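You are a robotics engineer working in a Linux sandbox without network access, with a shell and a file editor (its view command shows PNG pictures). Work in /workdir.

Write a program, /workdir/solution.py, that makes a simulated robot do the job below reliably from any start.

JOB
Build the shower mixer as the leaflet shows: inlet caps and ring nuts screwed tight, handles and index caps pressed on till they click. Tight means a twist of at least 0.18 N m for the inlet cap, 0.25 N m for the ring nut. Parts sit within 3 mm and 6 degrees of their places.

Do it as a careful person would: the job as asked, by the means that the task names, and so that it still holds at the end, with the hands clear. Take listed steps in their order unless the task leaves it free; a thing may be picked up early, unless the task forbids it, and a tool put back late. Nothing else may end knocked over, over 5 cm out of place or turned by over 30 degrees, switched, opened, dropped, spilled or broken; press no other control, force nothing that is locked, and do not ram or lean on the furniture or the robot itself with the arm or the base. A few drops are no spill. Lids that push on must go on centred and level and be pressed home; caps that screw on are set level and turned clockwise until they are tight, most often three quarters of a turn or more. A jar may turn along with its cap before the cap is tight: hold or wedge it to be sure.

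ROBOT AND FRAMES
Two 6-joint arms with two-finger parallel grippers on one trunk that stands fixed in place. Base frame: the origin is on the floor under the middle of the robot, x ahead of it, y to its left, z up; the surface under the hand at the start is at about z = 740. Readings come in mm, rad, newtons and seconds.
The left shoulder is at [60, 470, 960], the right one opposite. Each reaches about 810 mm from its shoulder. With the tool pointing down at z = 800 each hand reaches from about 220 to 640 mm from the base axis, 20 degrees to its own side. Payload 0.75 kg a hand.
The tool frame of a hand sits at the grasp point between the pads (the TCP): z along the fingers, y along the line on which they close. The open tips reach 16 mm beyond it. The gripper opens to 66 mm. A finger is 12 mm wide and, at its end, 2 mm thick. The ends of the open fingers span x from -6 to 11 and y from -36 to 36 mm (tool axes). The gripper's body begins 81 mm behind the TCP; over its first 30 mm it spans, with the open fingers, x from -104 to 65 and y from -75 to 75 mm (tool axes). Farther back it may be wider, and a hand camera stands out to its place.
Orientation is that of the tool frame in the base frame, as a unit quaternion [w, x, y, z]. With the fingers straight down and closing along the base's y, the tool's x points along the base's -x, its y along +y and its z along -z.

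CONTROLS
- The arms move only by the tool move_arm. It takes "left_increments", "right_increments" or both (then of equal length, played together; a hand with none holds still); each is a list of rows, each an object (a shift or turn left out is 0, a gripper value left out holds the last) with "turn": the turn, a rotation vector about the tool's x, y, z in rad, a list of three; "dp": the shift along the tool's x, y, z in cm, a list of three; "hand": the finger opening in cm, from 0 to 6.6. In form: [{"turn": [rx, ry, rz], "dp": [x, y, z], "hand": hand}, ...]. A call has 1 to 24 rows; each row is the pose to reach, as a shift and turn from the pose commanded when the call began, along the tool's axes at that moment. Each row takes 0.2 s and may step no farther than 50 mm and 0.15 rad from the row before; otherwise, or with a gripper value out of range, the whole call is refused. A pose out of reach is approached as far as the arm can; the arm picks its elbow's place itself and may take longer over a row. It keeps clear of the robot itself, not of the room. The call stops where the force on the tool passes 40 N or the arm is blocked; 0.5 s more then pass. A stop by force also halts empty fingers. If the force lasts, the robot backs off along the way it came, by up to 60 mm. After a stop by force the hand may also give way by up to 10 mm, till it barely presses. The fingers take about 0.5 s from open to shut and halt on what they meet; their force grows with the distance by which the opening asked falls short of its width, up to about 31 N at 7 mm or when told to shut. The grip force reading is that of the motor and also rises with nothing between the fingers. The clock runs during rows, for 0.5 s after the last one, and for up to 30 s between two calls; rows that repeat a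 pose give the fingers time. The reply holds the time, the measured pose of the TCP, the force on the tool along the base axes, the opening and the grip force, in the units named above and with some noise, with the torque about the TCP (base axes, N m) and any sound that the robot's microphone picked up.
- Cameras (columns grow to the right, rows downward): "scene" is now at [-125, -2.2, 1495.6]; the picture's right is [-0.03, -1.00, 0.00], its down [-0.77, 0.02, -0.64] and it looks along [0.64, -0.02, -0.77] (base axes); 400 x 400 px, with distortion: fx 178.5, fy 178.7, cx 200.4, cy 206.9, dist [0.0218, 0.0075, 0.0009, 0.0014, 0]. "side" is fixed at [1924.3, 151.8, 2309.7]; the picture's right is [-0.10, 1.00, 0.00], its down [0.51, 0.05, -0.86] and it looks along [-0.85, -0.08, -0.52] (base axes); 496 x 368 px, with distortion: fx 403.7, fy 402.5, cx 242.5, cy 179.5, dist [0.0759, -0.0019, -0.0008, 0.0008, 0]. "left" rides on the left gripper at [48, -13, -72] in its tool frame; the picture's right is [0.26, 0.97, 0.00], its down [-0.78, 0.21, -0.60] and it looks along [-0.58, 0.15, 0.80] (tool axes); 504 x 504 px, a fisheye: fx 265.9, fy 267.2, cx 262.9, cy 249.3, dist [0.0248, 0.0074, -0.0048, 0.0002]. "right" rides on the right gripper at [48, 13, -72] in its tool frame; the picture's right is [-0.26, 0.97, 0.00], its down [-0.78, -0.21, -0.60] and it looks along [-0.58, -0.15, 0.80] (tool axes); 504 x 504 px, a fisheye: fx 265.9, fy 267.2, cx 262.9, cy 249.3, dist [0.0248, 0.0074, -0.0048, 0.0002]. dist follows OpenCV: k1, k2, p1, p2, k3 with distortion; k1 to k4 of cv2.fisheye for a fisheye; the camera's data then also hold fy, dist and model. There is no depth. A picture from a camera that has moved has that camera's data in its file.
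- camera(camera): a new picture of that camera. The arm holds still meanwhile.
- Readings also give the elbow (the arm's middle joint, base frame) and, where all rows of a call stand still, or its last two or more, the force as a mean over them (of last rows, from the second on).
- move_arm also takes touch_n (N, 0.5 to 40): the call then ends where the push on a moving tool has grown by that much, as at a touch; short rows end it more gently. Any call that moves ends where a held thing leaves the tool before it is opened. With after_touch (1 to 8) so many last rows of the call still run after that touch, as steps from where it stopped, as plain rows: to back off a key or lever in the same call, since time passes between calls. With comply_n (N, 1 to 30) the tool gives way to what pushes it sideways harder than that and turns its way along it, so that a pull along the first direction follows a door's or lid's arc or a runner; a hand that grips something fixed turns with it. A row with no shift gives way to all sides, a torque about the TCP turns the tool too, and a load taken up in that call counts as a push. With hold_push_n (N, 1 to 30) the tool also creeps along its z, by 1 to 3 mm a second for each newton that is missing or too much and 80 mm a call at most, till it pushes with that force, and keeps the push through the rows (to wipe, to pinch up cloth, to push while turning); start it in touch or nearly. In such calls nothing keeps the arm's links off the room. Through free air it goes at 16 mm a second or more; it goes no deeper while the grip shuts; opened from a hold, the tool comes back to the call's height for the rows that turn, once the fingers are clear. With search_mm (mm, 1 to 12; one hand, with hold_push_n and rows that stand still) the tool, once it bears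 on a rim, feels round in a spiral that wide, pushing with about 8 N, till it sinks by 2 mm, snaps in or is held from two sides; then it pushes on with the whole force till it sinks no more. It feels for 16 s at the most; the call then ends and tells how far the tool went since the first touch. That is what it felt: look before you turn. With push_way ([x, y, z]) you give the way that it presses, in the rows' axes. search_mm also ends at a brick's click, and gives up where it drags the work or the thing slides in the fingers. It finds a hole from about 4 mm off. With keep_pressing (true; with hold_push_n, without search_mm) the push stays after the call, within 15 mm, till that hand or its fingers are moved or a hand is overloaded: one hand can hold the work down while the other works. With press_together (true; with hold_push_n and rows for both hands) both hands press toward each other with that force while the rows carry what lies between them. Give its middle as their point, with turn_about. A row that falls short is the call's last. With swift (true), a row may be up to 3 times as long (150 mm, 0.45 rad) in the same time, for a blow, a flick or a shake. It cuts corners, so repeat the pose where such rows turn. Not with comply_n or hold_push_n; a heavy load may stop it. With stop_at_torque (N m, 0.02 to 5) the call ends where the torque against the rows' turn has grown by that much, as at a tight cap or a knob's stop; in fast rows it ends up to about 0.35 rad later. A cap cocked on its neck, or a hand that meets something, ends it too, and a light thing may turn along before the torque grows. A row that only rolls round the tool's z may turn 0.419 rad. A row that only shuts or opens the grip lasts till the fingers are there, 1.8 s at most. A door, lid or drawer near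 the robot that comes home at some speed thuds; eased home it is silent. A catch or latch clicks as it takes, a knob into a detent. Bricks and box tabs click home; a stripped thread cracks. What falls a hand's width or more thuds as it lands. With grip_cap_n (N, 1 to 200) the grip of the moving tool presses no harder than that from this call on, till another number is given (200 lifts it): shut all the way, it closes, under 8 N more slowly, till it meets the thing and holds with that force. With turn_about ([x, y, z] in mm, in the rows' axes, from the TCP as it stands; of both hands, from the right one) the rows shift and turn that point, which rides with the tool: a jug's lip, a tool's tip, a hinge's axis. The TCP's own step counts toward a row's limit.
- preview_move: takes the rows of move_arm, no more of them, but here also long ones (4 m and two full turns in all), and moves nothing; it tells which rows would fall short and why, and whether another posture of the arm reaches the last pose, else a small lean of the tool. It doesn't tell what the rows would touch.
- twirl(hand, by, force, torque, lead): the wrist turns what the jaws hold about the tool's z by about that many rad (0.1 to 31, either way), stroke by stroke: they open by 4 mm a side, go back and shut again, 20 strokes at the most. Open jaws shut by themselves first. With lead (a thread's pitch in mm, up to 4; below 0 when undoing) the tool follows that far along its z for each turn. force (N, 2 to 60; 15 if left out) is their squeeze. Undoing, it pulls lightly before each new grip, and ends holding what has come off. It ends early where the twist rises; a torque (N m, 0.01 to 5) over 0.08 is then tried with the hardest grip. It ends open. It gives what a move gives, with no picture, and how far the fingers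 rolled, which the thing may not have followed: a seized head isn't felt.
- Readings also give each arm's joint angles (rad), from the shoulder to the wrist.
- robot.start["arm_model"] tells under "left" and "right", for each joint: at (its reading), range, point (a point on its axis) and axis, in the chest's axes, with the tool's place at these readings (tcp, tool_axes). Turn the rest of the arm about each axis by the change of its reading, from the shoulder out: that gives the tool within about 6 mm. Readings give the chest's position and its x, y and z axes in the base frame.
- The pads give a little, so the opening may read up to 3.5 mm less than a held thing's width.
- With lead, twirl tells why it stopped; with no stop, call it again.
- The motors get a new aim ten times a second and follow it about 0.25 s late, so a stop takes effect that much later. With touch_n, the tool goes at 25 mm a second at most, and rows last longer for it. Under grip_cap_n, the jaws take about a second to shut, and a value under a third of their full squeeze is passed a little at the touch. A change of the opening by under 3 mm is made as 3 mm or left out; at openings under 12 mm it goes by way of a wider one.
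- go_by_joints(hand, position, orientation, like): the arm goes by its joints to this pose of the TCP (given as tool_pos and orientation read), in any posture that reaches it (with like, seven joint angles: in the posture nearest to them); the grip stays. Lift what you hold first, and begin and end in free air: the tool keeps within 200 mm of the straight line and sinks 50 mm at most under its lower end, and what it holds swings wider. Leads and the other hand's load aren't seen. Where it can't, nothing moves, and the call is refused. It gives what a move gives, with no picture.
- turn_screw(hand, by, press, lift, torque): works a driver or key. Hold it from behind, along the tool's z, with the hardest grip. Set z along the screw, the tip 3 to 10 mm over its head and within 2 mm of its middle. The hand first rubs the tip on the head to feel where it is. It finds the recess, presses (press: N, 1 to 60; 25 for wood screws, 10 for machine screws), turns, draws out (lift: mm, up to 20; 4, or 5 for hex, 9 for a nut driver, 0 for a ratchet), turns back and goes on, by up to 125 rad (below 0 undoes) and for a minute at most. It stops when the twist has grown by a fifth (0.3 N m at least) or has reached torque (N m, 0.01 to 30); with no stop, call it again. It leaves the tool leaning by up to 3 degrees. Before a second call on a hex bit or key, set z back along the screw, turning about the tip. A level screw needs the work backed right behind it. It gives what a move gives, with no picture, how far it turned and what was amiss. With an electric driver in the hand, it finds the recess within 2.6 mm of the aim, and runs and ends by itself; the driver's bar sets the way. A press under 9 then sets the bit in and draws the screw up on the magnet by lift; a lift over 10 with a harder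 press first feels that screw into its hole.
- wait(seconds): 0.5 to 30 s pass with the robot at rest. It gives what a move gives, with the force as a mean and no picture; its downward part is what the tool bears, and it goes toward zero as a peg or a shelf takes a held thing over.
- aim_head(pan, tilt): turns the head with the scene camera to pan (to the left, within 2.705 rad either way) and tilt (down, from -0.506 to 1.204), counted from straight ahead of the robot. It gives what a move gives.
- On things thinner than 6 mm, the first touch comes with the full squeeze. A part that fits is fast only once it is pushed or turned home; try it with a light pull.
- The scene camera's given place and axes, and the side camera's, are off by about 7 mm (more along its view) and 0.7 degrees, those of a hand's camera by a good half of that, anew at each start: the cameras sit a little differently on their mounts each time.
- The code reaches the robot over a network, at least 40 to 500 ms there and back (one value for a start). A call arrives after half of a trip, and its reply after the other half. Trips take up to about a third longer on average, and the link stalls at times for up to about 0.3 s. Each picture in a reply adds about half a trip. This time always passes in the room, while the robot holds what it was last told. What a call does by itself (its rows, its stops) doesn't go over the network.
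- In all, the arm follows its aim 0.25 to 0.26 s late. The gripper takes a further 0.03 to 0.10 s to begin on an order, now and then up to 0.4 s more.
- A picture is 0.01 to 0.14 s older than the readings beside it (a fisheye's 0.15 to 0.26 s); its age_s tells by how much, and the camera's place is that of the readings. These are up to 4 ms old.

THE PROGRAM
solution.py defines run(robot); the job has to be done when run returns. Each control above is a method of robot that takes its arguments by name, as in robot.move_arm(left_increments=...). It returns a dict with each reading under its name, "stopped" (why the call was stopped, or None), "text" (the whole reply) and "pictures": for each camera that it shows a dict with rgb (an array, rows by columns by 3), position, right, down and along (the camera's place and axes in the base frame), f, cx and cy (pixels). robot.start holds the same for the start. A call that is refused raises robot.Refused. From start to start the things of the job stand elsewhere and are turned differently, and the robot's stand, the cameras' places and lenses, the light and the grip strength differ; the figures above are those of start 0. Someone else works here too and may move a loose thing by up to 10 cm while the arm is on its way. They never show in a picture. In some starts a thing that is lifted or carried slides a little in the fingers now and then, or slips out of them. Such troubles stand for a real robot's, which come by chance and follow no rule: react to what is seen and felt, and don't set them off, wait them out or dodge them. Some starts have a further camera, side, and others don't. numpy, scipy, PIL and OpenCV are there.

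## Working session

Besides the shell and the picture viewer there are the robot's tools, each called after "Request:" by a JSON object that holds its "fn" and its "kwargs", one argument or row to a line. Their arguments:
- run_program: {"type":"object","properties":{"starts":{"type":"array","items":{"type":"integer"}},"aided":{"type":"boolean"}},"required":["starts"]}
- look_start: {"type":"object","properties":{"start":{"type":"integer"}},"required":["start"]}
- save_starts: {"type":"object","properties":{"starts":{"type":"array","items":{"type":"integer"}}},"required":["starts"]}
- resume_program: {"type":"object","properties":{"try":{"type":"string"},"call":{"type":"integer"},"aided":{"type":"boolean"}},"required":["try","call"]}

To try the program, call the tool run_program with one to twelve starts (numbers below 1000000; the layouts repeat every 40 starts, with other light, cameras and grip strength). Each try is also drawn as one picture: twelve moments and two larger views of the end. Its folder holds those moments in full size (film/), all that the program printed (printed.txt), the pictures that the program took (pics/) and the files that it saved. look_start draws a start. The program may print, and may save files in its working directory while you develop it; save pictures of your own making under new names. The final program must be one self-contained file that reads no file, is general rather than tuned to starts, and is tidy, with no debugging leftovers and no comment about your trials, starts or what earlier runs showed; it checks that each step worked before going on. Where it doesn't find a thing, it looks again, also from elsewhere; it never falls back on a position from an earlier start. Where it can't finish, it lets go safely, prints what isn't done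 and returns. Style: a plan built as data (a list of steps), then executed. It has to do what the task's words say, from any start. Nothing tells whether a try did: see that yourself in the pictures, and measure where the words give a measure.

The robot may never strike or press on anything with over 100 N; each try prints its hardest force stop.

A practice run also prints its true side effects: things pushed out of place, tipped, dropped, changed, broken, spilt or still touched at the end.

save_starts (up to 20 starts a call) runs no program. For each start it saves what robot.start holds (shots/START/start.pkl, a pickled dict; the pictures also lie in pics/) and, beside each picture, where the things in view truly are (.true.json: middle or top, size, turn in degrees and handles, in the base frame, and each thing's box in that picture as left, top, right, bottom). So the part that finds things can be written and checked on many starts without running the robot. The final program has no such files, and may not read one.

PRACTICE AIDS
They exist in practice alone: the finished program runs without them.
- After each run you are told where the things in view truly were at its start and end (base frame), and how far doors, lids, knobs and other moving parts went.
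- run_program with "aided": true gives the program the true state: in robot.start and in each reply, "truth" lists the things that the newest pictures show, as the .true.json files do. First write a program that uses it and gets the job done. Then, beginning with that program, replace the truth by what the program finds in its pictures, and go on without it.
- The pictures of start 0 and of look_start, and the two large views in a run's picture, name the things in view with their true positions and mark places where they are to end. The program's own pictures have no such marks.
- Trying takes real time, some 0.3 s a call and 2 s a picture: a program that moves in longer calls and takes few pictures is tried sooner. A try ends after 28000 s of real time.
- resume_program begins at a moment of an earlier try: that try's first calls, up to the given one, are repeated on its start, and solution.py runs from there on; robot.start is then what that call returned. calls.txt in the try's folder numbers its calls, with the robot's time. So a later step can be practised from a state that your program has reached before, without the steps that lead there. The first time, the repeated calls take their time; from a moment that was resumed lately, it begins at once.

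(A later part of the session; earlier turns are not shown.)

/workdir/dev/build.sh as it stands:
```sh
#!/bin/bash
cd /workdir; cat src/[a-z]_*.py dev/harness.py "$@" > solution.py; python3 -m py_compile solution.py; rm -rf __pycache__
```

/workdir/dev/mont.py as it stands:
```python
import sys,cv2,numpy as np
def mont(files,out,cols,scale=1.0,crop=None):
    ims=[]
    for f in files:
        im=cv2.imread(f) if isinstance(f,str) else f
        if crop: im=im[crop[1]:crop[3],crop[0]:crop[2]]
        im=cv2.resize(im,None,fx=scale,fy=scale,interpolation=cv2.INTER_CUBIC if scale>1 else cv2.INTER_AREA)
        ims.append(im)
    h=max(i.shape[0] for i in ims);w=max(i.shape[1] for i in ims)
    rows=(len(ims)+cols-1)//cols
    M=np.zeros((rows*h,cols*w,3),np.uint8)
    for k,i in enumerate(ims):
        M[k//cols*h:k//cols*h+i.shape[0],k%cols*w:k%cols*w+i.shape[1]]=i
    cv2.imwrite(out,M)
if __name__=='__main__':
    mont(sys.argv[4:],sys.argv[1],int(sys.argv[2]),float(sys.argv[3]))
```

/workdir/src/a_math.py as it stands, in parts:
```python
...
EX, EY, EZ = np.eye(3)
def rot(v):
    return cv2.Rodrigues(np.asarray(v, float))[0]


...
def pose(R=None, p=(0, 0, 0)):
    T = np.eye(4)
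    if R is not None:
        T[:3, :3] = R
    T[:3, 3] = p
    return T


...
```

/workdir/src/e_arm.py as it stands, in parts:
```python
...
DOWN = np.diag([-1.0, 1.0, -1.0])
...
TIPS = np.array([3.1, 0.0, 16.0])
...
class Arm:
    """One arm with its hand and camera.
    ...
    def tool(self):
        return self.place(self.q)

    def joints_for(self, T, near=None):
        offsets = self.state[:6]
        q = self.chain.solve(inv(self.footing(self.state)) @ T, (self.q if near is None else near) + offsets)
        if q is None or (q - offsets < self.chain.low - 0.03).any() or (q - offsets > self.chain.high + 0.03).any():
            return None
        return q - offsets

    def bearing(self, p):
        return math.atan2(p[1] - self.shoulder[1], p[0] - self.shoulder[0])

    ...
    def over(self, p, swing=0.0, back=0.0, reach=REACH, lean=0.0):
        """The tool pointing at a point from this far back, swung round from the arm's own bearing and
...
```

Request:
{"fn": "run_program", "kwargs": {
  "starts": [66,67,69,72,73,74,75,76,77,78,79,40]
}}

```text
start 66: the program ran to its end; ended at 860 s after 457 calls; force stops 0; side effects: sv nut1 is still touched; picture: runs/022_start66/film.png
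truly, at the start (base frame, mm): mixer body middle [502.0, -37.0, 769.0], turned 26.0 degrees; mesh strainer middle [515.0, 371.0, 755.0], turned -90.0 degrees; red cartridge middle [550.0, 329.0, 774.0], turned -78.0 degrees; chrome sleeve middle [597.0, -223.0, 762.0], turned -96.0 degrees; mesh strainer middle [515.0, 316.0, 755.0], turned -90.0 degrees; blue cartridge middle [597.0, 299.0, 774.0], turned -173.0 degrees; chrome sleeve middle [580.0, -386.0, 762.0], turned -96.0 degrees; cover plate middle [671.0, -313.0, 749.0], turned -96.0 degrees; inlet cap middle [515.0, 261.0, 754.0], turned -90.0 degrees; ring nut middle [675.0, 332.0, 752.0], turned -90.0 degrees; red handle middle [516.0, -257.0, 759.0], turned -96.0 degrees; red index cap middle [494.0, -196.0, 749.0], turned -96.0 degrees; inlet cap middle [515.0, 199.0, 754.0], turned -90.0 degrees; ring nut middle [675.0, 242.0, 752.0], turned -90.0 degrees; blue handle middle [508.0, -336.0, 759.0], turned -96.0 degrees; blue index cap middle [474.0, -391.0, 749.0], turned -96.0 degrees
truly, at the end (base frame, mm): mixer body middle [289.0, -6.0, 769.0], turned 6.0 degrees; red cartridge middle [248.0, -11.0, 800.0], turned -129.0 degrees; chrome sleeve middle [597.0, -223.0, 762.0], turned -96.0 degrees; blue cartridge middle [331.0, -2.0, 800.0], turned 146.0 degrees; chrome sleeve middle [580.0, -386.0, 762.0], turned -96.0 degrees; cover plate middle [671.0, -313.0, 749.0], turned -96.0 degrees; inlet cap middle [294.0, -53.0, 783.0], turned 148.0 degrees; ring nut middle [675.0, 332.0, 752.0], turned -90.0 degrees; red handle middle [516.0, -257.0, 759.0], turned -96.0 degrees; inlet cap middle [284.0, 41.0, 783.0], turned -156.0 degrees; ring nut middle [243.0, 21.0, 850.0], turned -83.0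 degrees; blue handle middle [508.0, -336.0, 759.0], turned -96.0 degrees; blue index cap middle [474.0, -391.0, 749.0], turned -96.0 degrees; trim tray middle [583.0, -304.0, 746.0], turned -96.0 degrees
inlet cap: the inlet cap is no longer where it was
ring nut: the left arm cannot reach [257.  -2. 813.]
while freeing the hands: the left arm cannot reach [314. 245. 777.]
ring nut: the left arm cannot reach [259.  -5. 857.]
while freeing the hands: the left arm cannot reach [314. 245. 777.]
ring nut: the left arm cannot reach [259.  -5. 857.]
while freeing the hands: the left arm cannot reach [314. 245. 777.]
ring nut: the left arm cannot reach [259.  -5. 857.]
while freeing the hands: the left arm cannot reach [314. 245. 777.]
ring nut: the left arm cannot reach [259.  -5. 857.]
while freeing the hands: the left arm cannot reach [314. 245. 777.]
ring nut: the left arm cannot reach [259.  -5. 857.]
while freeing the hands: the left arm cannot reach [314. 245. 777.]
while clearing the hands: the left arm cannot reach [300. 340. 960.]
Not done: ring nut, ring nut, chrome sleeve, chrome sleeve, cover plate, red handle, blue handle, red index cap, blue index cap

start 67: the program ran to its end; ended at 1537 s after 963 calls; force stops 0; side effects: none; picture: runs/022_start67/film.png
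truly, at the start (base frame, mm): mixer body middle [594.0, 56.0, 769.0], turned 8.0 degrees; mesh strainer middle [515.0, 465.0, 755.0], turned -90.0 degrees; red cartridge middle [626.0, 428.0, 774.0], turned -113.0 degrees; chrome sleeve middle [594.0, -130.0, 762.0], turned -99.0 degrees; mesh strainer middle [515.0, 410.0, 755.0], turned -90.0 degrees; blue cartridge middle [563.0, 401.0, 774.0], turned 98.0 degrees; chrome sleeve middle [567.0, -292.0, 762.0], turned -99.0 degrees; cover plate middle [663.0, -225.0, 749.0], turned -99.0 degrees; inlet cap middle [515.0, 355.0, 754.0], turned -90.0 degrees; ring nut middle [675.0, 425.0, 752.0], turned -90.0 degrees; red handle middle [512.0, -159.0, 759.0], turned -99.0 degrees; red index cap middle [493.0, -97.0, 749.0], turned -99.0 degrees; inlet cap middle [515.0, 293.0, 754.0], turned -90.0 degrees; ring nut middle [675.0, 335.0, 752.0], turned -90.0 degrees; blue handle middle [498.0, -238.0, 759.0], turned -99.0 degrees; blue index cap middle [461.0, -291.0, 749.0], turned -99.0 degrees
truly, at the end (base frame, mm): mixer body middle [303.0, 4.0, 769.0], turned 8.0 degrees; mesh strainer middle [309.0, -43.0, 779.0], turned -151.0 degrees; red cartridge middle [261.0, -2.0, 800.0], turned -172.0 degrees; chrome sleeve middle [262.0, -2.0, 794.0], turned -65.0 degrees; mesh strainer middle [297.0, 50.0, 779.0], turned -140.0 degrees; blue cartridge middle [345.0, 9.0, 800.0], turned 44.0 degrees; chrome sleeve middle [344.0, 9.0, 794.0], turned -60.0 degrees; cover plate middle [303.0, 4.0, 797.0], turned -172.0 degrees; inlet cap middle [297.0, 50.0, 783.0], turned -178.0 degrees; ring nut middle [345.0, 9.0, 795.0], turned 173.0 degrees; red handle middle [261.0, -2.0, 829.0], turned -68.0 degrees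; red index cap middle [261.0, -2.0, 845.0], turned -75.0 degrees; inlet cap middle [309.0, -43.0, 783.0], turned -178.0 degrees; ring nut middle [261.0, -2.0, 795.0], turned -163.0 degrees; blue handle middle [345.0, 9.0, 829.0], turned -69.0 degrees; blue index cap middle [345.0, 9.0, 845.0], turned -64.0 degrees
The mixer is built.

start 69: the program ran to its end; ended at 2031 s after 1094 calls; force stops 0; side effects: none; picture: runs/022_start69/film.png
truly, at the start (base frame, mm): mixer body middle [506.0, -46.0, 769.0], turned 167.0 degrees; mesh strainer middle [515.0, 365.0, 755.0], turned -90.0 degrees; red cartridge middle [616.0, 283.0, 774.0], turned 31.0 degrees; chrome sleeve middle [592.0, -231.0, 762.0], turned -86.0 degrees; mesh strainer middle [515.0, 310.0, 755.0], turned -90.0 degrees; blue cartridge middle [552.0, 309.0, 774.0], turned -92.0 degrees; chrome sleeve middle [602.0, -395.0, 762.0], turned -86.0 degrees; cover plate middle [680.0, -308.0, 749.0], turned -86.0 degrees; inlet cap middle [515.0, 255.0, 754.0], turned -90.0 degrees; ring nut middle [675.0, 325.0, 752.0], turned -90.0 degrees; red handle middle [518.0, -278.0, 759.0], turned -86.0 degrees; red index cap middle [486.0, -222.0, 749.0], turned -86.0 degrees; inlet cap middle [515.0, 193.0, 754.0], turned -90.0 degrees; ring nut middle [675.0, 235.0, 752.0], turned -90.0 degrees; blue handle middle [522.0, -358.0, 759.0], turned -86.0 degrees; blue index cap middle [498.0, -417.0, 749.0], turned -86.0 degrees
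truly, at the end (base frame, mm): mixer body middle [296.0, -1.0, 769.0], turned 165.0 degrees; red cartridge middle [336.0, -12.0, 800.0], turned -12.0 degrees; chrome sleeve middle [336.0, -13.0, 794.0], turned -49.0 degrees; blue cartridge middle [255.0, 10.0, 800.0], turned -142.0 degrees; chrome sleeve middle [256.0, 10.0, 794.0], turned -27.0 degrees; cover plate middle [296.0, 0.0, 797.0], turned 164.0 degrees; inlet cap middle [283.0, -47.0, 783.0], turned -143.0 degrees; ring nut middle [255.0, 10.0, 795.0], turned -179.0 degrees; red handle middle [336.0, -12.0, 829.0], turned -51.0 degrees; red index cap middle [336.0, -12.0, 845.0], turned -58.0 degrees; inlet cap middle [308.0, 44.0, 783.0], turned 161.0 degrees; ring nut middle [336.0, -12.0, 795.0], turned 106.0 degrees; blue handle middle [255.0, 10.0, 829.0], turned -33.0 degrees; blue index cap middle [255.0, 10.0, 845.0], turned -27.0 degrees; cartridge tray middle [600.0, 280.0, 746.0], turned -90.0 degrees; trim tray middle [592.0, -313.0, 746.0], turned -87.0 degrees
inlet cap: the inlet cap sits too high
ring nut: the left arm cannot reach [328.  -9. 861.]
cover plate: the cover plate does not go on
The mixer is built.

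start 72: the program ran to its end; ended at 1734 s after 990 calls; force stops 0; side effects: none; picture: runs/022_start72/film.png
truly, at the start (base frame, mm): mixer body middle [576.0, 49.0, 769.0], turned -14.0 degrees; mesh strainer middle [459.0, 449.0, 755.0], turned -90.0 degrees; red cartridge middle [566.0, 375.0, 774.0], turned 127.0 degrees; chrome sleeve middle [557.0, -187.0, 762.0], turned -91.0 degrees; mesh strainer middle [459.0, 394.0, 755.0], turned -90.0 degrees; blue cartridge middle [521.0, 366.0, 774.0], turned -147.0 degrees; chrome sleeve middle [555.0, -351.0, 762.0], turned -91.0 degrees; cover plate middle [639.0, -270.0, 749.0], turned -91.0 degrees; inlet cap middle [459.0, 339.0, 754.0], turned -90.0 degrees; ring nut middle [619.0, 410.0, 752.0], turned -90.0 degrees; red handle middle [480.0, -228.0, 759.0], turned -91.0 degrees; red index cap middle [453.0, -169.0, 749.0], turned -91.0 degrees; inlet cap middle [460.0, 277.0, 754.0], turned -90.0 degrees; ring nut middle [619.0, 320.0, 752.0], turned -90.0 degrees; blue handle middle [478.0, -308.0, 759.0], turned -91.0 degrees; blue index cap middle [449.0, -365.0, 749.0], turned -91.0 degrees
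truly, at the end (base frame, mm): mixer body middle [294.0, 7.0, 769.0], turned -6.0 degrees; red cartridge middle [252.0, 12.0, 800.0], turned 71.0 degrees; chrome sleeve middle [336.0, 3.0, 794.0], turned -62.0 degrees; blue cartridge middle [336.0, 3.0, 800.0], turned 169.0 degrees; chrome sleeve middle [253.0, 11.0, 794.0], turned -37.0 degrees; cover plate middle [295.0, 7.0, 797.0], turned 174.0 degrees; inlet cap middle [289.0, -39.0, 783.0], turned -160.0 degrees; ring nut middle [252.0, 12.0, 795.0], turned 179.0 degrees; red handle middle [252.0, 12.0, 829.0], turned -52.0 degrees; red index cap middle [252.0, 12.0, 845.0], turned -61.0 degrees; inlet cap middle [299.0, 54.0, 783.0], turned -154.0 degrees; ring nut middle [336.0, 3.0, 795.0], turned -170.0 degrees; blue handle middle [336.0, 3.0, 829.0], turned -28.0 degrees; blue index cap middle [336.0, 3.0, 845.0], turned -46.0 degrees; cartridge tray middle [544.0, 365.0, 746.0], turned -90.0 degrees; trim tray middle [551.0, -269.0, 746.0], turned -91.0 degrees
cover plate: the fingers did not close on the cover plate
The mixer is built.

start 73: the program ran to its end; ended at 1929 s after 968 calls; force stops 0; side effects: none; picture: runs/022_start73/film.png
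truly, at the start (base frame, mm): mixer body middle [544.0, 19.0, 769.0], turned 60.0 degrees; mesh strainer middle [465.0, 415.0, 755.0], turned -90.0 degrees; red cartridge middle [548.0, 352.0, 774.0], turned 136.0 degrees; chrome sleeve middle [525.0, -171.0, 762.0], turned -88.0 degrees; mesh strainer middle [465.0, 360.0, 755.0], turned -90.0 degrees; blue cartridge middle [564.0, 275.0, 774.0], turned 25.0 degrees; chrome sleeve middle [530.0, -335.0, 762.0], turned -88.0 degrees; cover plate middle [610.0, -250.0, 749.0], turned -88.0 degrees; inlet cap middle [465.0, 305.0, 754.0], turned -90.0 degrees; ring nut middle [625.0, 375.0, 752.0], turned -90.0 degrees; red handle middle [449.0, -216.0, 759.0], turned -88.0 degrees; red index cap middle [419.0, -159.0, 749.0], turned -88.0 degrees; inlet cap middle [465.0, 243.0, 754.0], turned -90.0 degrees; ring nut middle [625.0, 285.0, 752.0], turned -90.0 degrees; blue handle middle [452.0, -296.0, 759.0], turned -88.0 degrees; blue index cap middle [426.0, -354.0, 749.0], turned -88.0 degrees
truly, at the end (base frame, mm): mixer body middle [301.0, 14.0, 769.0], turned 73.0 degrees; red cartridge middle [289.0, -26.0, 800.0], turned 83.0 degrees; chrome sleeve middle [315.0, 54.0, 794.0], turned -56.0 degrees; blue cartridge middle [314.0, 54.0, 800.0], turned -13.0 degrees; chrome sleeve middle [289.0, -26.0, 794.0], turned -41.0 degrees; cover plate middle [303.0, 14.0, 797.0], turned -107.0 degrees; inlet cap middle [346.0, 0.0, 783.0], turned -151.0 degrees; ring nut middle [289.0, -26.0, 795.0], turned -179.0 degrees; red handle middle [289.0, -26.0, 829.0], turned -58.0 degrees; red index cap middle [289.0, -26.0, 845.0], turned -66.0 degrees; inlet cap middle [256.0, 28.0, 783.0], turned -156.0 degrees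; ring nut middle [314.0, 54.0, 795.0], turned -165.0 degrees; blue handle middle [314.0, 54.0, 829.0], turned -46.0 degrees; blue index cap middle [314.0, 54.0, 845.0], turned -41.0 degrees; trim tray middle [523.0, -253.0, 746.0], turned -88.0 degrees; cartridge tray middle [550.0, 330.0, 746.0], turned -90.0 degrees
The mixer is built.

start 74: the program ran to its end; ended at 1459 s after 978 calls; force stops 0; side effects: none; picture: runs/022_start74/film.png
truly, at the start (base frame, mm): mixer body middle [458.0, 60.0, 769.0], turned -85.0 degrees; mesh strainer middle [458.0, 398.0, 755.0], turned -91.0 degrees; red cartridge middle [560.0, 326.0, 774.0], turned 4.0 degrees; chrome sleeve middle [557.0, -171.0, 762.0], turned -90.0 degrees; mesh strainer middle [457.0, 343.0, 755.0], turned -91.0 degrees; blue cartridge middle [519.0, 317.0, 774.0], turned 166.0 degrees; chrome sleeve middle [558.0, -335.0, 762.0], turned -90.0 degrees; cover plate middle [640.0, -252.0, 749.0], turned -90.0 degrees; inlet cap middle [455.0, 288.0, 754.0], turned -91.0 degrees; ring nut middle [617.0, 354.0, 752.0], turned -91.0 degrees; red handle middle [480.0, -213.0, 759.0], turned -90.0 degrees; red index cap middle [452.0, -155.0, 749.0], turned -90.0 degrees; inlet cap middle [454.0, 226.0, 754.0], turned -91.0 degrees; ring nut middle [615.0, 264.0, 752.0], turned -91.0 degrees; blue handle middle [480.0, -293.0, 759.0], turned -90.0 degrees; blue index cap middle [453.0, -351.0, 749.0], turned -90.0 degrees
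truly, at the end (base frame, mm): mixer body middle [310.0, 27.0, 769.0], turned -12.0 degrees; red cartridge middle [268.0, 36.0, 800.0], turned -44.0 degrees; chrome sleeve middle [350.0, 18.0, 794.0], turned -61.0 degrees; blue cartridge middle [351.0, 17.0, 800.0], turned 123.0 degrees; chrome sleeve middle [269.0, 35.0, 794.0], turned -46.0 degrees; cover plate middle [309.0, 27.0, 797.0], turned 167.0 degrees; inlet cap middle [320.0, 73.0, 783.0], turned -149.0 degrees; ring nut middle [351.0, 18.0, 795.0], turned -170.0 degrees; red handle middle [268.0, 36.0, 829.0], turned -54.0 degrees; red index cap middle [268.0, 36.0, 845.0], turned -61.0 degrees; inlet cap middle [299.0, -19.0, 783.0], turned -153.0 degrees; ring nut middle [269.0, 36.0, 795.0], turned -154.0 degrees; blue handle middle [351.0, 17.0, 829.0], turned -53.0 degrees; blue index cap middle [351.0, 17.0, 845.0], turned -44.0 degrees; cartridge tray middle [541.0, 311.0, 746.0], turned -91.0 degrees; trim tray middle [552.0, -253.0, 746.0], turned -90.0 degrees
The mixer is built.

start 75: the program ran to its end; ended at 1680 s after 1000 calls; force stops 0; side effects: none; picture: runs/022_start75/film.png
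truly, at the start (base frame, mm): mixer body middle [547.0, 2.0, 769.0], turned 77.0 degrees; mesh strainer middle [460.0, 402.0, 755.0], turned -90.0 degrees; red cartridge middle [501.0, 368.0, 774.0], turned -12.0 degrees; chrome sleeve middle [540.0, -185.0, 762.0], turned -86.0 degrees; mesh strainer middle [460.0, 347.0, 755.0], turned -90.0 degrees; blue cartridge middle [507.0, 280.0, 774.0], turned 175.0 degrees; chrome sleeve middle [552.0, -349.0, 762.0], turned -86.0 degrees; cover plate middle [629.0, -261.0, 749.0], turned -86.0 degrees; inlet cap middle [459.0, 292.0, 754.0], turned -90.0 degrees; ring nut middle [620.0, 361.0, 752.0], turned -90.0 degrees; red handle middle [467.0, -233.0, 759.0], turned -86.0 degrees; red index cap middle [434.0, -177.0, 749.0], turned -86.0 degrees; inlet cap middle [459.0, 230.0, 754.0], turned -90.0 degrees; ring nut middle [619.0, 271.0, 752.0], turned -90.0 degrees; blue handle middle [473.0, -313.0, 759.0], turned -86.0 degrees; blue index cap middle [449.0, -372.0, 749.0], turned -86.0 degrees
truly, at the end (base frame, mm): mixer body middle [305.0, 20.0, 769.0], turned 97.0 degrees; red cartridge middle [310.0, -22.0, 800.0], turned -61.0 degrees; chrome sleeve middle [310.0, -21.0, 794.0], turned -54.0 degrees; blue cartridge middle [300.0, 61.0, 800.0], turned 136.0 degrees; chrome sleeve middle [300.0, 62.0, 794.0], turned -32.0 degrees; cover plate middle [306.0, 21.0, 797.0], turned -83.0 degrees; inlet cap middle [351.0, 25.0, 783.0], turned -158.0 degrees; ring nut middle [310.0, -22.0, 795.0], turned 133.0 degrees; red handle middle [310.0, -22.0, 829.0], turned -54.0 degrees; red index cap middle [310.0, -22.0, 845.0], turned -63.0 degrees; inlet cap middle [258.0, 14.0, 783.0], turned -162.0 degrees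; ring nut middle [300.0, 61.0, 795.0], turned -165.0 degrees; blue handle middle [300.0, 61.0, 829.0], turned -40.0 degrees; blue index cap middle [300.0, 61.0, 845.0], turned -34.0 degrees; cartridge tray middle [545.0, 316.0, 746.0], turned -90.0 degrees; trim tray middle [541.0, -267.0, 746.0], turned -86.0 degrees
inlet cap: the inlet cap sits too high
ring nut: the ring nut is no longer where it was
The mixer is built.

start 76: the program ran to its end; ended at 1705 s after 1021 calls; force stops 0; side effects: none; picture: runs/022_start76/film.png
truly, at the start (base frame, mm): mixer body middle [508.0, 91.0, 769.0], turned 138.0 degrees; mesh strainer middle [465.0, 465.0, 755.0], turned -90.0 degrees; red cartridge middle [531.0, 434.0, 774.0], turned -70.0 degrees; chrome sleeve middle [535.0, -154.0, 762.0], turned -94.0 degrees; mesh strainer middle [465.0, 410.0, 755.0], turned -90.0 degrees; blue cartridge middle [535.0, 361.0, 774.0], turned 83.0 degrees; chrome sleeve middle [523.0, -318.0, 762.0], turned -94.0 degrees; cover plate middle [612.0, -242.0, 749.0], turned -94.0 degrees; inlet cap middle [465.0, 355.0, 754.0], turned -90.0 degrees; ring nut middle [625.0, 425.0, 752.0], turned -90.0 degrees; red handle middle [455.0, -190.0, 759.0], turned -94.0 degrees; red index cap middle [431.0, -130.0, 749.0], turned -94.0 degrees; inlet cap middle [465.0, 293.0, 754.0], turned -90.0 degrees; ring nut middle [625.0, 335.0, 752.0], turned -90.0 degrees; blue handle middle [449.0, -270.0, 759.0], turned -94.0 degrees; blue index cap middle [417.0, -326.0, 749.0], turned -94.0 degrees
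truly, at the end (base frame, mm): mixer body middle [302.0, 6.0, 769.0], turned -166.0 degrees; red cartridge middle [343.0, 16.0, 800.0], turned -121.0 degrees; chrome sleeve middle [343.0, 17.0, 794.0], turned -64.0 degrees; blue cartridge middle [261.0, -5.0, 800.0], turned 31.0 degrees; chrome sleeve middle [262.0, -4.0, 794.0], turned -53.0 degrees; cover plate middle [303.0, 7.0, 797.0], turned -165.0 degrees; inlet cap middle [290.0, 52.0, 783.0], turned -158.0 degrees; ring nut middle [261.0, -4.0, 795.0], turned 176.0 degrees; red handle middle [343.0, 16.0, 829.0], turned -70.0 degrees; red index cap middle [343.0, 16.0, 845.0], turned -76.0 degrees; inlet cap middle [313.0, -39.0, 783.0], turned -157.0 degrees; ring nut middle [342.0, 16.0, 795.0], turned -151.0 degrees; blue handle middle [261.0, -5.0, 829.0], turned -54.0 degrees; blue index cap middle [261.0, -5.0, 845.0], turned -47.0 degrees; trim tray middle [524.0, -235.0, 746.0], turned -94.0 degrees; cartridge tray middle [550.0, 380.0, 746.0], turned -90.0 degrees
inlet cap: the inlet cap sits too high
The mixer is built.

start 77: the program ran to its end; ended at 1630 s after 1041 calls; force stops 0; side effects: none; picture: runs/022_start77/film.png
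truly, at the start (base frame, mm): mixer body middle [462.0, 77.0, 769.0], turned -7.0 degrees; mesh strainer middle [464.0, 402.0, 755.0], turned -89.0 degrees; red cartridge middle [538.0, 326.0, 774.0], turned -59.0 degrees; chrome sleeve middle [535.0, -194.0, 762.0], turned -94.0 degrees; mesh strainer middle [465.0, 347.0, 755.0], turned -89.0 degrees; blue cartridge middle [563.0, 374.0, 774.0], turned -169.0 degrees; chrome sleeve middle [525.0, -358.0, 762.0], turned -94.0 degrees; cover plate middle [613.0, -282.0, 749.0], turned -94.0 degrees; inlet cap middle [466.0, 292.0, 754.0], turned -89.0 degrees; ring nut middle [625.0, 364.0, 752.0], turned -89.0 degrees; red handle middle [456.0, -231.0, 759.0], turned -94.0 degrees; red index cap middle [432.0, -172.0, 749.0], turned -94.0 degrees; inlet cap middle [467.0, 230.0, 754.0], turned -89.0 degrees; ring nut middle [626.0, 274.0, 752.0], turned -89.0 degrees; blue handle middle [451.0, -311.0, 759.0], turned -94.0 degrees; blue index cap middle [419.0, -367.0, 749.0], turned -94.0 degrees
truly, at the end (base frame, mm): mixer body middle [300.0, 18.0, 769.0], turned 3.0 degrees; red cartridge middle [258.0, 15.0, 800.0], turned -109.0 degrees; chrome sleeve middle [342.0, 19.0, 794.0], turned -64.0 degrees; blue cartridge middle [342.0, 20.0, 800.0], turned 141.0 degrees; chrome sleeve middle [258.0, 15.0, 794.0], turned -38.0 degrees; cover plate middle [299.0, 16.0, 797.0], turned -176.0 degrees; inlet cap middle [302.0, -29.0, 783.0], turned -135.0 degrees; ring nut middle [258.0, 15.0, 795.0], turned -165.0 degrees; red handle middle [258.0, 15.0, 829.0], turned -57.0 degrees; red index cap middle [258.0, 15.0, 845.0], turned -64.0 degrees; inlet cap middle [297.0, 65.0, 783.0], turned 159.0 degrees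; ring nut middle [342.0, 20.0, 795.0], turned -178.0 degrees; blue handle middle [342.0, 20.0, 829.0], turned -56.0 degrees; blue index cap middle [342.0, 20.0, 845.0], turned -50.0 degrees; trim tray middle [525.0, -276.0, 746.0], turned -94.0 degrees; cartridge tray middle [551.0, 318.0, 746.0], turned -89.0 degrees
mixer body: the mixer body does not come within reach
mixer body: the mixer body does not come within reach
mixer body: the mixer body does not come within reach
cover plate: the right arm was stopped: stopped in row 9 (right hand): the held thing left the tool; the commanded pose is now the measured one
The mixer is built.

start 78: the program ran to its end; ended at 1477 s after 980 calls; force stops 0; side effects: none; picture: runs/022_start78/film.png
truly, at the start (base frame, mm): mixer body middle [571.0, 9.0, 769.0], turned 7.0 degrees; red cartridge middle [548.0, 353.0, 774.0], turned 142.0 degrees; chrome sleeve middle [542.0, -186.0, 762.0], turned -87.0 degrees; blue cartridge middle [532.0, 303.0, 774.0], turned -83.0 degrees; chrome sleeve middle [552.0, -349.0, 762.0], turned -87.0 degrees; cover plate middle [629.0, -262.0, 749.0], turned -87.0 degrees; inlet cap middle [455.0, 307.0, 754.0], turned -92.0 degrees; ring nut middle [618.0, 371.0, 752.0], turned -92.0 degrees; red handle middle [467.0, -232.0, 759.0], turned -87.0 degrees; red index cap middle [436.0, -176.0, 749.0], turned -87.0 degrees; inlet cap middle [453.0, 245.0, 754.0], turned -92.0 degrees; ring nut middle [615.0, 281.0, 752.0], turned -92.0 degrees; blue handle middle [472.0, -312.0, 759.0], turned -87.0 degrees; blue index cap middle [448.0, -372.0, 749.0], turned -87.0 degrees; trim tray middle [542.0, -268.0, 746.0], turned -87.0 degrees; cartridge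 tray middle [541.0, 329.0, 746.0], turned -92.0 degrees
truly, at the end (base frame, mm): mixer body middle [295.0, 15.0, 769.0], turned 4.0 degrees; red cartridge middle [254.0, 13.0, 800.0], turned 92.0 degrees; chrome sleeve middle [253.0, 13.0, 794.0], turned -51.0 degrees; blue cartridge middle [337.0, 17.0, 800.0], turned -115.0 degrees; chrome sleeve middle [337.0, 19.0, 794.0], turned -38.0 degrees; cover plate middle [295.0, 15.0, 797.0], turned -176.0 degrees; inlet cap middle [298.0, -32.0, 783.0], turned -179.0 degrees; ring nut middle [337.0, 18.0, 795.0], turned 166.0 degrees; red handle middle [254.0, 13.0, 829.0], turned -48.0 degrees; red index cap middle [253.0, 12.0, 846.0], turned -55.0 degrees; inlet cap middle [292.0, 62.0, 783.0], turned -150.0 degrees; ring nut middle [253.0, 13.0, 795.0], turned -172.0 degrees; blue handle middle [337.0, 18.0, 829.0], turned -46.0 degrees; blue index cap middle [337.0, 18.0, 845.0], turned -39.0 degrees; cartridge tray middle [541.0, 329.0, 746.0], turned -92.0 degrees; trim tray middle [542.0, -268.0, 746.0], turned -86.0 degrees
The mixer is built.

start 79: the program ran to its end; ended at 1399 s after 895 calls; force stops 0; side effects: none; picture: runs/022_start79/film.png
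truly, at the start (base frame, mm): mixer body middle [513.0, 86.0, 769.0], turned -138.0 degrees; mesh strainer middle [510.0, 464.0, 755.0], turned -97.0 degrees; red cartridge middle [558.0, 402.0, 774.0], turned 156.0 degrees; chrome sleeve middle [581.0, -142.0, 762.0], turned -91.0 degrees; mesh strainer middle [503.0, 410.0, 755.0], turned -97.0 degrees; blue cartridge middle [609.0, 368.0, 774.0], turned 156.0 degrees; chrome sleeve middle [577.0, -306.0, 762.0], turned -91.0 degrees; cover plate middle [662.0, -226.0, 749.0], turned -91.0 degrees; inlet cap middle [497.0, 355.0, 754.0], turned -97.0 degrees; ring nut middle [664.0, 405.0, 752.0], turned -97.0 degrees; red handle middle [503.0, -182.0, 759.0], turned -91.0 degrees; red index cap middle [476.0, -123.0, 749.0], turned -91.0 degrees; inlet cap middle [489.0, 293.0, 754.0], turned -97.0 degrees; ring nut middle [653.0, 316.0, 752.0], turned -97.0 degrees; blue handle middle [501.0, -262.0, 759.0], turned -91.0 degrees; blue index cap middle [471.0, -319.0, 749.0], turned -91.0 degrees
truly, at the end (base frame, mm): mixer body middle [292.0, 6.0, 769.0], turned -142.0 degrees; red cartridge middle [325.0, 32.0, 800.0], turned 106.0 degrees; chrome sleeve middle [260.0, -19.0, 794.0], turned -54.0 degrees; blue cartridge middle [259.0, -20.0, 800.0], turned 101.0 degrees; chrome sleeve middle [326.0, 32.0, 794.0], turned -45.0 degrees; cover plate middle [293.0, 7.0, 797.0], turned -142.0 degrees; inlet cap middle [321.0, -31.0, 783.0], turned -175.0 degrees; ring nut middle [326.0, 32.0, 795.0], turned -166.0 degrees; red handle middle [325.0, 32.0, 829.0], turned -62.0 degrees; red index cap middle [325.0, 32.0, 845.0], turned -70.0 degrees; inlet cap middle [264.0, 43.0, 783.0], turned -177.0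 degrees; ring nut middle [259.0, -20.0, 795.0], turned -179.0 degrees; blue handle middle [259.0, -20.0, 829.0], turned -50.0 degrees; blue index cap middle [259.0, -20.0, 845.0], turned -44.0 degrees; cartridge tray middle [584.0, 370.0, 746.0], turned -97.0 degrees; trim tray middle [574.0, -223.0, 746.0], turned -91.0 degrees
The mixer is built.

start 40: the program ran to its end; ended at 1465 s after 914 calls; force stops 0; side effects: none; picture: runs/022_start40/film.png
truly, at the start (base frame, mm): mixer body middle [488.0, 41.0, 769.0], turned -54.0 degrees; mesh strainer middle [460.0, 429.0, 755.0], turned -93.0 degrees; red cartridge middle [560.0, 350.0, 774.0], turned -161.0 degrees; chrome sleeve middle [545.0, -200.0, 762.0], turned -100.0 degrees; mesh strainer middle [457.0, 374.0, 755.0], turned -93.0 degrees; blue cartridge middle [510.0, 342.0, 774.0], turned -180.0 degrees; chrome sleeve middle [516.0, -362.0, 762.0], turned -100.0 degrees; cover plate middle [612.0, -296.0, 749.0], turned -100.0 degrees; inlet cap middle [454.0, 319.0, 754.0], turned -93.0 degrees; ring nut middle [618.0, 380.0, 752.0], turned -93.0 degrees; red handle middle [462.0, -228.0, 759.0], turned -100.0 degrees; red index cap middle [444.0, -166.0, 749.0], turned -100.0 degrees; inlet cap middle [451.0, 257.0, 754.0], turned -93.0 degrees; ring nut middle [613.0, 290.0, 752.0], turned -93.0 degrees; blue handle middle [447.0, -307.0, 759.0], turned -100.0 degrees; blue index cap middle [410.0, -359.0, 749.0], turned -100.0 degrees
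truly, at the end (base frame, mm): mixer body middle [305.0, 4.0, 769.0], turned -3.0 degrees; red cartridge middle [262.0, 6.0, 800.0], turned 146.0 degrees; chrome sleeve middle [262.0, 6.0, 794.0], turned -62.0 degrees; blue cartridge middle [347.0, 2.0, 800.0], turned 134.0 degrees; chrome sleeve middle [346.0, 2.0, 794.0], turned -55.0 degrees; cover plate middle [305.0, 4.0, 797.0], turned 177.0 degrees; inlet cap middle [307.0, 51.0, 783.0], turned -161.0 degrees; ring nut middle [347.0, 2.0, 795.0], turned -178.0 degrees; red handle middle [262.0, 6.0, 829.0], turned -65.0 degrees; red index cap middle [262.0, 6.0, 845.0], turned -72.0 degrees; inlet cap middle [302.0, -43.0, 783.0], turned -159.0 degrees; ring nut middle [263.0, 6.0, 795.0], turned -174.0 degrees; blue handle middle [347.0, 2.0, 829.0], turned -65.0 degrees; blue index cap middle [347.0, 2.0, 846.0], turned -58.0 degrees; trim tray middle [525.0, -280.0, 746.0], turned -100.0 degrees; cartridge tray middle [541.0, 339.0, 746.0], turned -93.0 degrees
mesh strainer: the mesh strainer is no longer where it was
The mixer is built.
```

```bash
cd /workdir; tail -12 runs/022_start66/calls.txt | cut -c1-260; ls runs/022_start66/pics | sort -n | tail -12 | tr '\n' ' '; python3 - <<'E'
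import cv2,glob,numpy as np,os
F=sorted(glob.glob('/workdir/runs/022_start66/pics/*left.png'),key=lambda f:int(os.path.basename(f).split('_')[0]))[-7:]
G=sorted(glob.glob('/workdir/runs/022_start66/film/*'))[-1]
ims=[cv2.resize(cv2.imread(f),(400,400)) for f in F+[G]]
cv2.imwrite('/workdir/dev/m.png',np.vstack([np.hstack(ims[:4]),np.hstack(ims[4:])]))
E
dev/build.sh
```

```text
446 818.9 s move_arm
447 820.2 s move_arm
448 824.2 s move_arm
449 828.1 s move_arm
450 833.4 s move_arm
451 838.6 s move_arm
452 843.6 s move_arm
453 847.9 s move_arm
454 852.0 s move_arm
455 855.9 s move_arm
456 858.8 s move_arm
457 860.3 s move_arm
469_left.json 469_left.png 471_left.json 471_left.png 475_left.json 475_left.png 477_left.json 477_left.png 481_left.json 481_left.png 483_left.json 483_left.png 
```

View /workdir/dev/m.png

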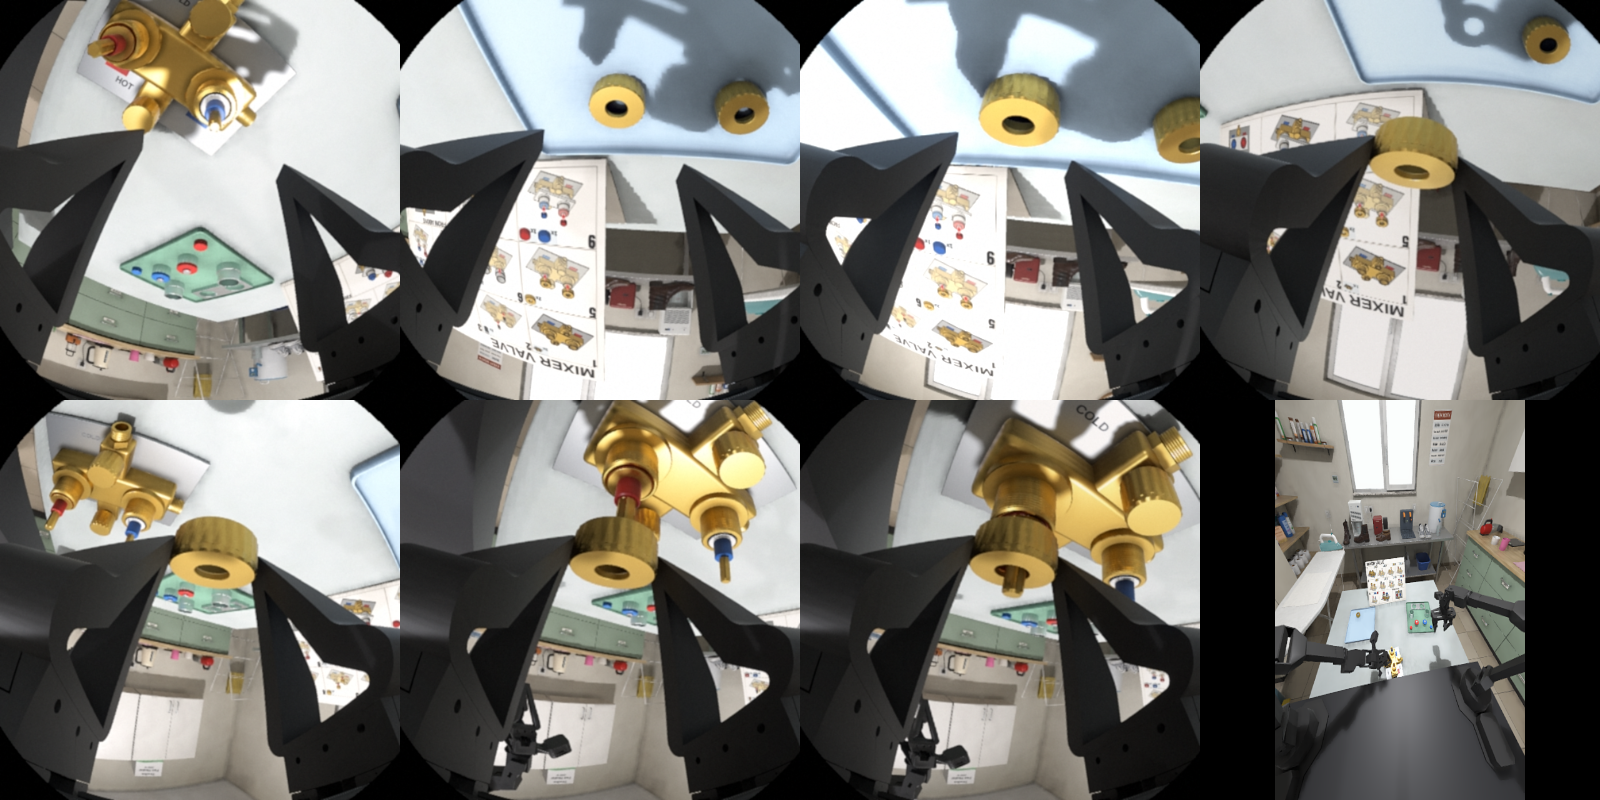

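```bash
cd /workdir/dev; cat > r1.py <<'E'
from common import *
class R:
    def __init__(s,st): s.start=pickle.load(open(f'/workdir/shots/{st}/start.pkl','rb'))
for side in('left','right'):
    a=Arm(R(26),side);w=a.way
    if side=='left':print(a.chain.low,a.chain.high,a.shoulder)
    def lean_pose(p,lean,swing=0): return pose(rot(EZ*(a.bearing(p)+swing))@DOWN,p)@pose(rot(-EY*lean))@pose(None,-TIPS)
    for p in [(675,242*w,750),(675,190*w,750),(620,190*w,750),(688,-185*-w,747)]:
        T=a.over(np.array(p,float),0,0,lean=.12);print('pick',p,'lean %.2f'%math.acos(-T[2,2]),a.joints_for(T@pose(None,-TIPS)))
    for p in [(248,-11,800),(248,-11,880),(345,0,800),(303,50*w,800),(320,240*w,745),(320,240*w,880),(400,133*w,880),(400,60*w,745),(380,110*w,745)]:
        p=np.array(p,float);ok=[l for l in np.arange(0,1.2,.05) if a.joints_for(lean_pose(p,l)) is not None]
        print(side,p,'lean up to %.2f'%max(ok),a.joints_for(lean_pose(p,max(ok))))
E
python3 r1.py
```

```text
[-3.01 -1.78  0.07 -3.01 -1.79 -3.01] [3.01 1.18 3.07 3.01 2.16 3.01] [ 60.  469.9 960.1]
pick (675, 242, 750) lean 0.58 [ 0.35  0.96  1.13  0.    0.47 -0.  ]
pick (675, 190, 750) lean 0.70 [ 0.43  0.99  1.13  0.    0.32 -0.  ]
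pick (620, 190, 750) lean 0.40 [ 0.46  0.95  1.1   0.    0.7  -0.  ]
pick (688, 185, 747) lean 0.82 [ 0.43  1.02  1.15  0.    0.15 -0.  ]
left [248. -11. 800.] lean up to 0.90 [ 1.2   0.5   2.11  0.   -0.36 -0.  ]
left [248. -11. 880.] lean up to 0.95 [ 1.2   0.29  2.12  0.   -0.22 -0.  ]
left [345.   0. 800.] lean up to 0.90 [ 1.03  0.56  1.97  0.   -0.29 -0.  ]
left [303.  50. 800.] lean up to 0.85 [ 1.05  0.43  2.2   0.   -0.34 -0.  ]
left [320. 240. 745.] lean up to 0.65 [ 0.72  0.39  2.58  0.   -0.48 -0.  ]
left [320. 240. 880.] lean up to 0.85 [ 0.72 -0.17  2.67  0.   -0.21 -0.  ]
left [400. 133. 880.] lean up to 0.90 [ 0.78  0.19  2.24  0.   -0.19 -0.  ]
left [400.  60. 745.] lean up to 0.80 [ 0.88  0.67  1.96  0.   -0.29 -0.  ]
left [380. 110. 745.] lean up to 0.75 [ 0.84  0.58  2.14  0.   -0.33 -0.  ]
pick (675, -242, 750) lean 0.58 [ 0.36  0.96  1.13 -0.    0.47 -0.  ]
pick (675, -190, 750) lean 0.70 [ 0.43  0.99  1.13 -0.    0.32 -0.  ]
pick (620, -190, 750) lean 0.40 [ 0.46  0.95  1.1  -0.    0.7  -0.  ]
pick (688, -185, 747) lean 0.82 [ 0.43  1.02  1.15 -0.    0.15 -0.  ]
right [248. -11. 800.] lean up to 1.15 [ 1.18  0.58  2.27 -0.   -0.86 -0.  ]
right [248. -11. 880.] lean up to 1.15 [ 1.18  0.3   2.3  -0.   -0.61 -0.  ]
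right [345.   0. 800.] lean up to 1.15 [ 1.03  0.65  2.06 -0.   -0.72 -0.  ]
right [303. -50. 800.] lean up to 1.15 [ 1.05  0.57  2.31 -0.   -0.89 -0.  ]
right [ 320. -240.  745.] lean up to 1.15 [ 0.72  0.85  2.68 -0.   -1.53 -0.  ]
right [ 320. -240.  880.] lean up to 1.15 [ 0.72  0.02  2.83 -0.   -0.86 -0.  ]
right [ 400. -133.  880.] lean up to 1.15 [ 0.78  0.27  2.36 -0.   -0.64 -0.  ]
right [400. -60. 745.] lean up to 1.15 [ 0.88  0.8   2.07 -0.   -0.88 -0.  ]
right [ 380. -110.  745.] lean up to 1.15 [ 0.84  0.77  2.26 -0.   -1.03 -0.  ]
```

```bash
cd /workdir/dev; cat > r2.py <<'E'
from common import *
import collections
R=collections.defaultdict(list)
for f in sorted(glob.glob('/workdir/runs/02[01]_*/plays.pkl')):
    P=pickle.load(open(f,'rb'));run=f.split('/')[3]
    for p in P:R[p['tag'].replace('red ','').replace('blue ','')].append((abs(p['q'][4]),abs(p['q'][3]),abs(p['aim']-p['q'])[3]*(not p['stopped'])))
    L=[p for p in P if p['tag']=='cover plate' and p['side']=='right']
    if L:
        k=int(np.argmin([p['q'][4] for p in L]));print(run,' '.join('(%.2f %.2f %.2f)'%(p['q'][3],p['q'][4],p['aim'][3]-p['q'][3]) for p in L[max(k-3,0):k+3]),'max q3 %.2f'%max(abs(p['q'][3]) for p in L))
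for n,v in R.items():
    v=np.array(v);print(n,'q4',np.percentile(v[:,0],[0,1,10,50]),'q3',np.percentile(v[:,1],[50,99,100]),'aim-q',np.percentile(v[:,2],[99,100]))
class Rb:
    def __init__(s,st): s.start=pickle.load(open(f'/workdir/shots/{st}/start.pkl','rb'))
a=Arm(Rb(26),'left');print(a.chain.points,a.chain.axes,a.chain.tool[:3,3])
E
python3 r2.py
```

```text
020_start13 (0.01 1.48 -0.00) (-0.07 0.59 -0.01) (-0.09 0.54 0.00) (-0.10 0.53 0.01) (-0.10 0.53 0.01) (-0.10 0.53 -0.00) max q3 0.10
020_start14 (-0.28 0.51 0.01) (-0.29 0.51 0.00) (-0.28 0.51 -0.00) (-0.28 0.51 -0.00) (-0.27 0.55 0.01) (-0.02 0.65 0.01) max q3 0.29
020_start15 (-0.21 0.51 0.01) (-0.22 0.49 0.01) (-0.22 0.49 -0.00) (-0.23 0.49 0.01) (-0.21 0.54 0.00) (-0.04 0.62 0.01) max q3 0.23
020_start17 (-0.28 0.49 -0.01) (-0.32 0.44 -0.01) (-0.33 0.43 -0.01) (-0.33 0.43 0.00) (-0.33 0.44 0.00) (-0.31 0.48 0.01) max q3 0.33
020_start19 (-0.22 0.46 -0.00) (-0.23 0.45 -0.00) (-0.22 0.46 -0.01) (-0.23 0.45 -0.00) (-0.21 0.51 0.00) (0.07 0.63 -0.00) max q3 0.23
020_start2 (-0.01 1.55 0.00) (-0.04 0.65 -0.00) (-0.04 0.60 -0.00) (-0.04 0.59 -0.00) (-0.04 0.59 0.01) (-0.04 0.59 0.01) max q3 0.08
020_start20 (-0.13 0.61 0.00) (-0.14 0.56 0.00) (-0.15 0.55 0.00) (-0.15 0.55 0.00) (-0.15 0.55 0.01) (-0.15 0.59 0.01) max q3 0.15
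020_start23 (0.01 1.38 0.00) (-0.17 0.53 -0.00) (-0.19 0.48 -0.01) (-0.19 0.47 -0.01) (-0.20 0.47 0.00) (-0.19 0.47 -0.00) max q3 0.20
020_start7 (-0.38 0.50 -0.01) (-0.42 0.45 -0.01) (-0.45 0.44 -0.01) (-0.44 0.44 -0.01) (-0.43 0.45 -0.02) (-0.39 0.49 0.00) max q3 0.45
021_start0 (-0.12 0.57 0.01) (-0.11 0.56 0.01) (-0.11 0.56 0.00) (-0.12 0.56 0.01) (-0.10 0.60 -0.00) (-0.06 0.62 0.01) max q3 0.12
021_start16 (-1.26 0.40 -0.01) (-1.32 0.40 0.02) (-1.34 0.40 0.01) (-1.35 0.40 0.02) (-1.24 0.41 -0.01) (-0.47 0.53 -0.00) max q3 1.35
021_start18 (-0.07 0.59 0.00) (-0.06 0.59 -0.00) (-0.06 0.59 -0.01) (-0.06 0.58 -0.01) (-0.06 0.63 -0.00) (-0.07 0.61 -0.00) max q3 0.07
021_start21 (-0.39 0.72 -0.01) (-0.85 0.45 0.00) (-0.94 0.42 0.00) (-0.97 0.42 -0.00) (-0.97 0.42 0.00) (-0.98 0.42 0.01) max q3 0.98
021_start24 (-0.25 0.53 0.01) (-0.28 0.48 0.01) (-0.30 0.47 0.02) (-0.29 0.47 0.00) (-0.31 0.47 0.02) (-0.28 0.52 0.01) max q3 0.31
021_start25 (-0.10 0.99 0.00) (-0.08 1.27 0.00) (-0.48 0.47 -0.00) (-0.54 0.44 0.00) (-0.55 0.44 0.00) (-0.54 0.44 -0.00) max q3 0.55
021_start28 (-0.07 1.29 0.00) (-0.49 0.48 -0.01) (-0.53 0.44 -0.02) (-0.55 0.43 -0.02) (-0.55 0.43 -0.00) (-0.54 0.43 -0.01) max q3 0.55
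021_start31 (-0.65 0.39 -0.00) (-0.68 0.38 -0.00) (-0.69 0.38 0.01) (-0.67 0.38 -0.01) (-0.60 0.41 0.00) (-0.01 0.64 0.00) max q3 0.69
021_start4 (-0.00 1.39 0.00) (-0.20 0.53 -0.00) (-0.23 0.49 0.00) (-0.24 0.48 0.00) (-0.24 0.48 0.00) (-0.24 0.48 0.00) max q3 0.24
021_start8 (-0.02 0.65 -0.00) (-0.03 0.61 -0.00) (-0.03 0.60 -0.00) (-0.02 0.60 -0.01) (-0.02 0.61 -0.01) (-0.02 0.65 0.00) max q3 0.03
mixer body q4 [0.26 0.35 0.7  1.17] q3 [0.03 0.73 1.1 ] aim-q [0.02 0.03]
mesh strainer q4 [0.27 0.53 0.59 0.81] q3 [0.03 0.11 0.17] aim-q [0.01 0.01]
inlet cap q4 [0.44 0.6  0.83 1.02] q3 [0.03 0.1  0.21] aim-q [0.01 0.02]
cartridge q4 [0.69 0.73 0.81 0.95] q3 [0.02 0.1  0.17] aim-q [0.01 0.01]
ring nut q4 [0.06 0.52 0.93 1.08] q3 [0.03 0.1  0.72] aim-q [0.01 0.12]
chrome sleeve q4 [0.48 0.53 0.61 0.77] q3 [0.04 0.15 0.19] aim-q [0.01 0.02]
cover plate q4 [0.38 0.41 0.53 1.1 ] q3 [0.05 0.97 1.35] aim-q [0.02 0.02]
handle q4 [0.28 0.36 0.47 0.83] q3 [0.04 0.17 0.34] aim-q [0.01 0.03]
index cap q4 [0.2  0.27 0.49 0.85] q3 [0.03 0.18 0.43] aim-q [0.02 0.03]
end q4 [1.14 1.15 1.17 1.21] q3 [0.03 0.09 0.09] aim-q [0.01 0.01]
[[  60.   469.9  912.1]
 [  60.   469.9  960.1]
 [ 129.3  348.2 1232. ]
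 [ 227.4  176.1 1259.5]
 [ 276.4   90.  1273.3]
 [ 275.7   91.2 1168.6]] [[ 0.    0.   -1.  ]
 [ 0.87  0.49  0.  ]
 [ 0.87  0.49  0.  ]
 [-0.49  0.86 -0.14]
 [ 0.87  0.49  0.  ]
 [ 0.01 -0.01  1.  ]] [ 275.2   92.3 1073.6]
```

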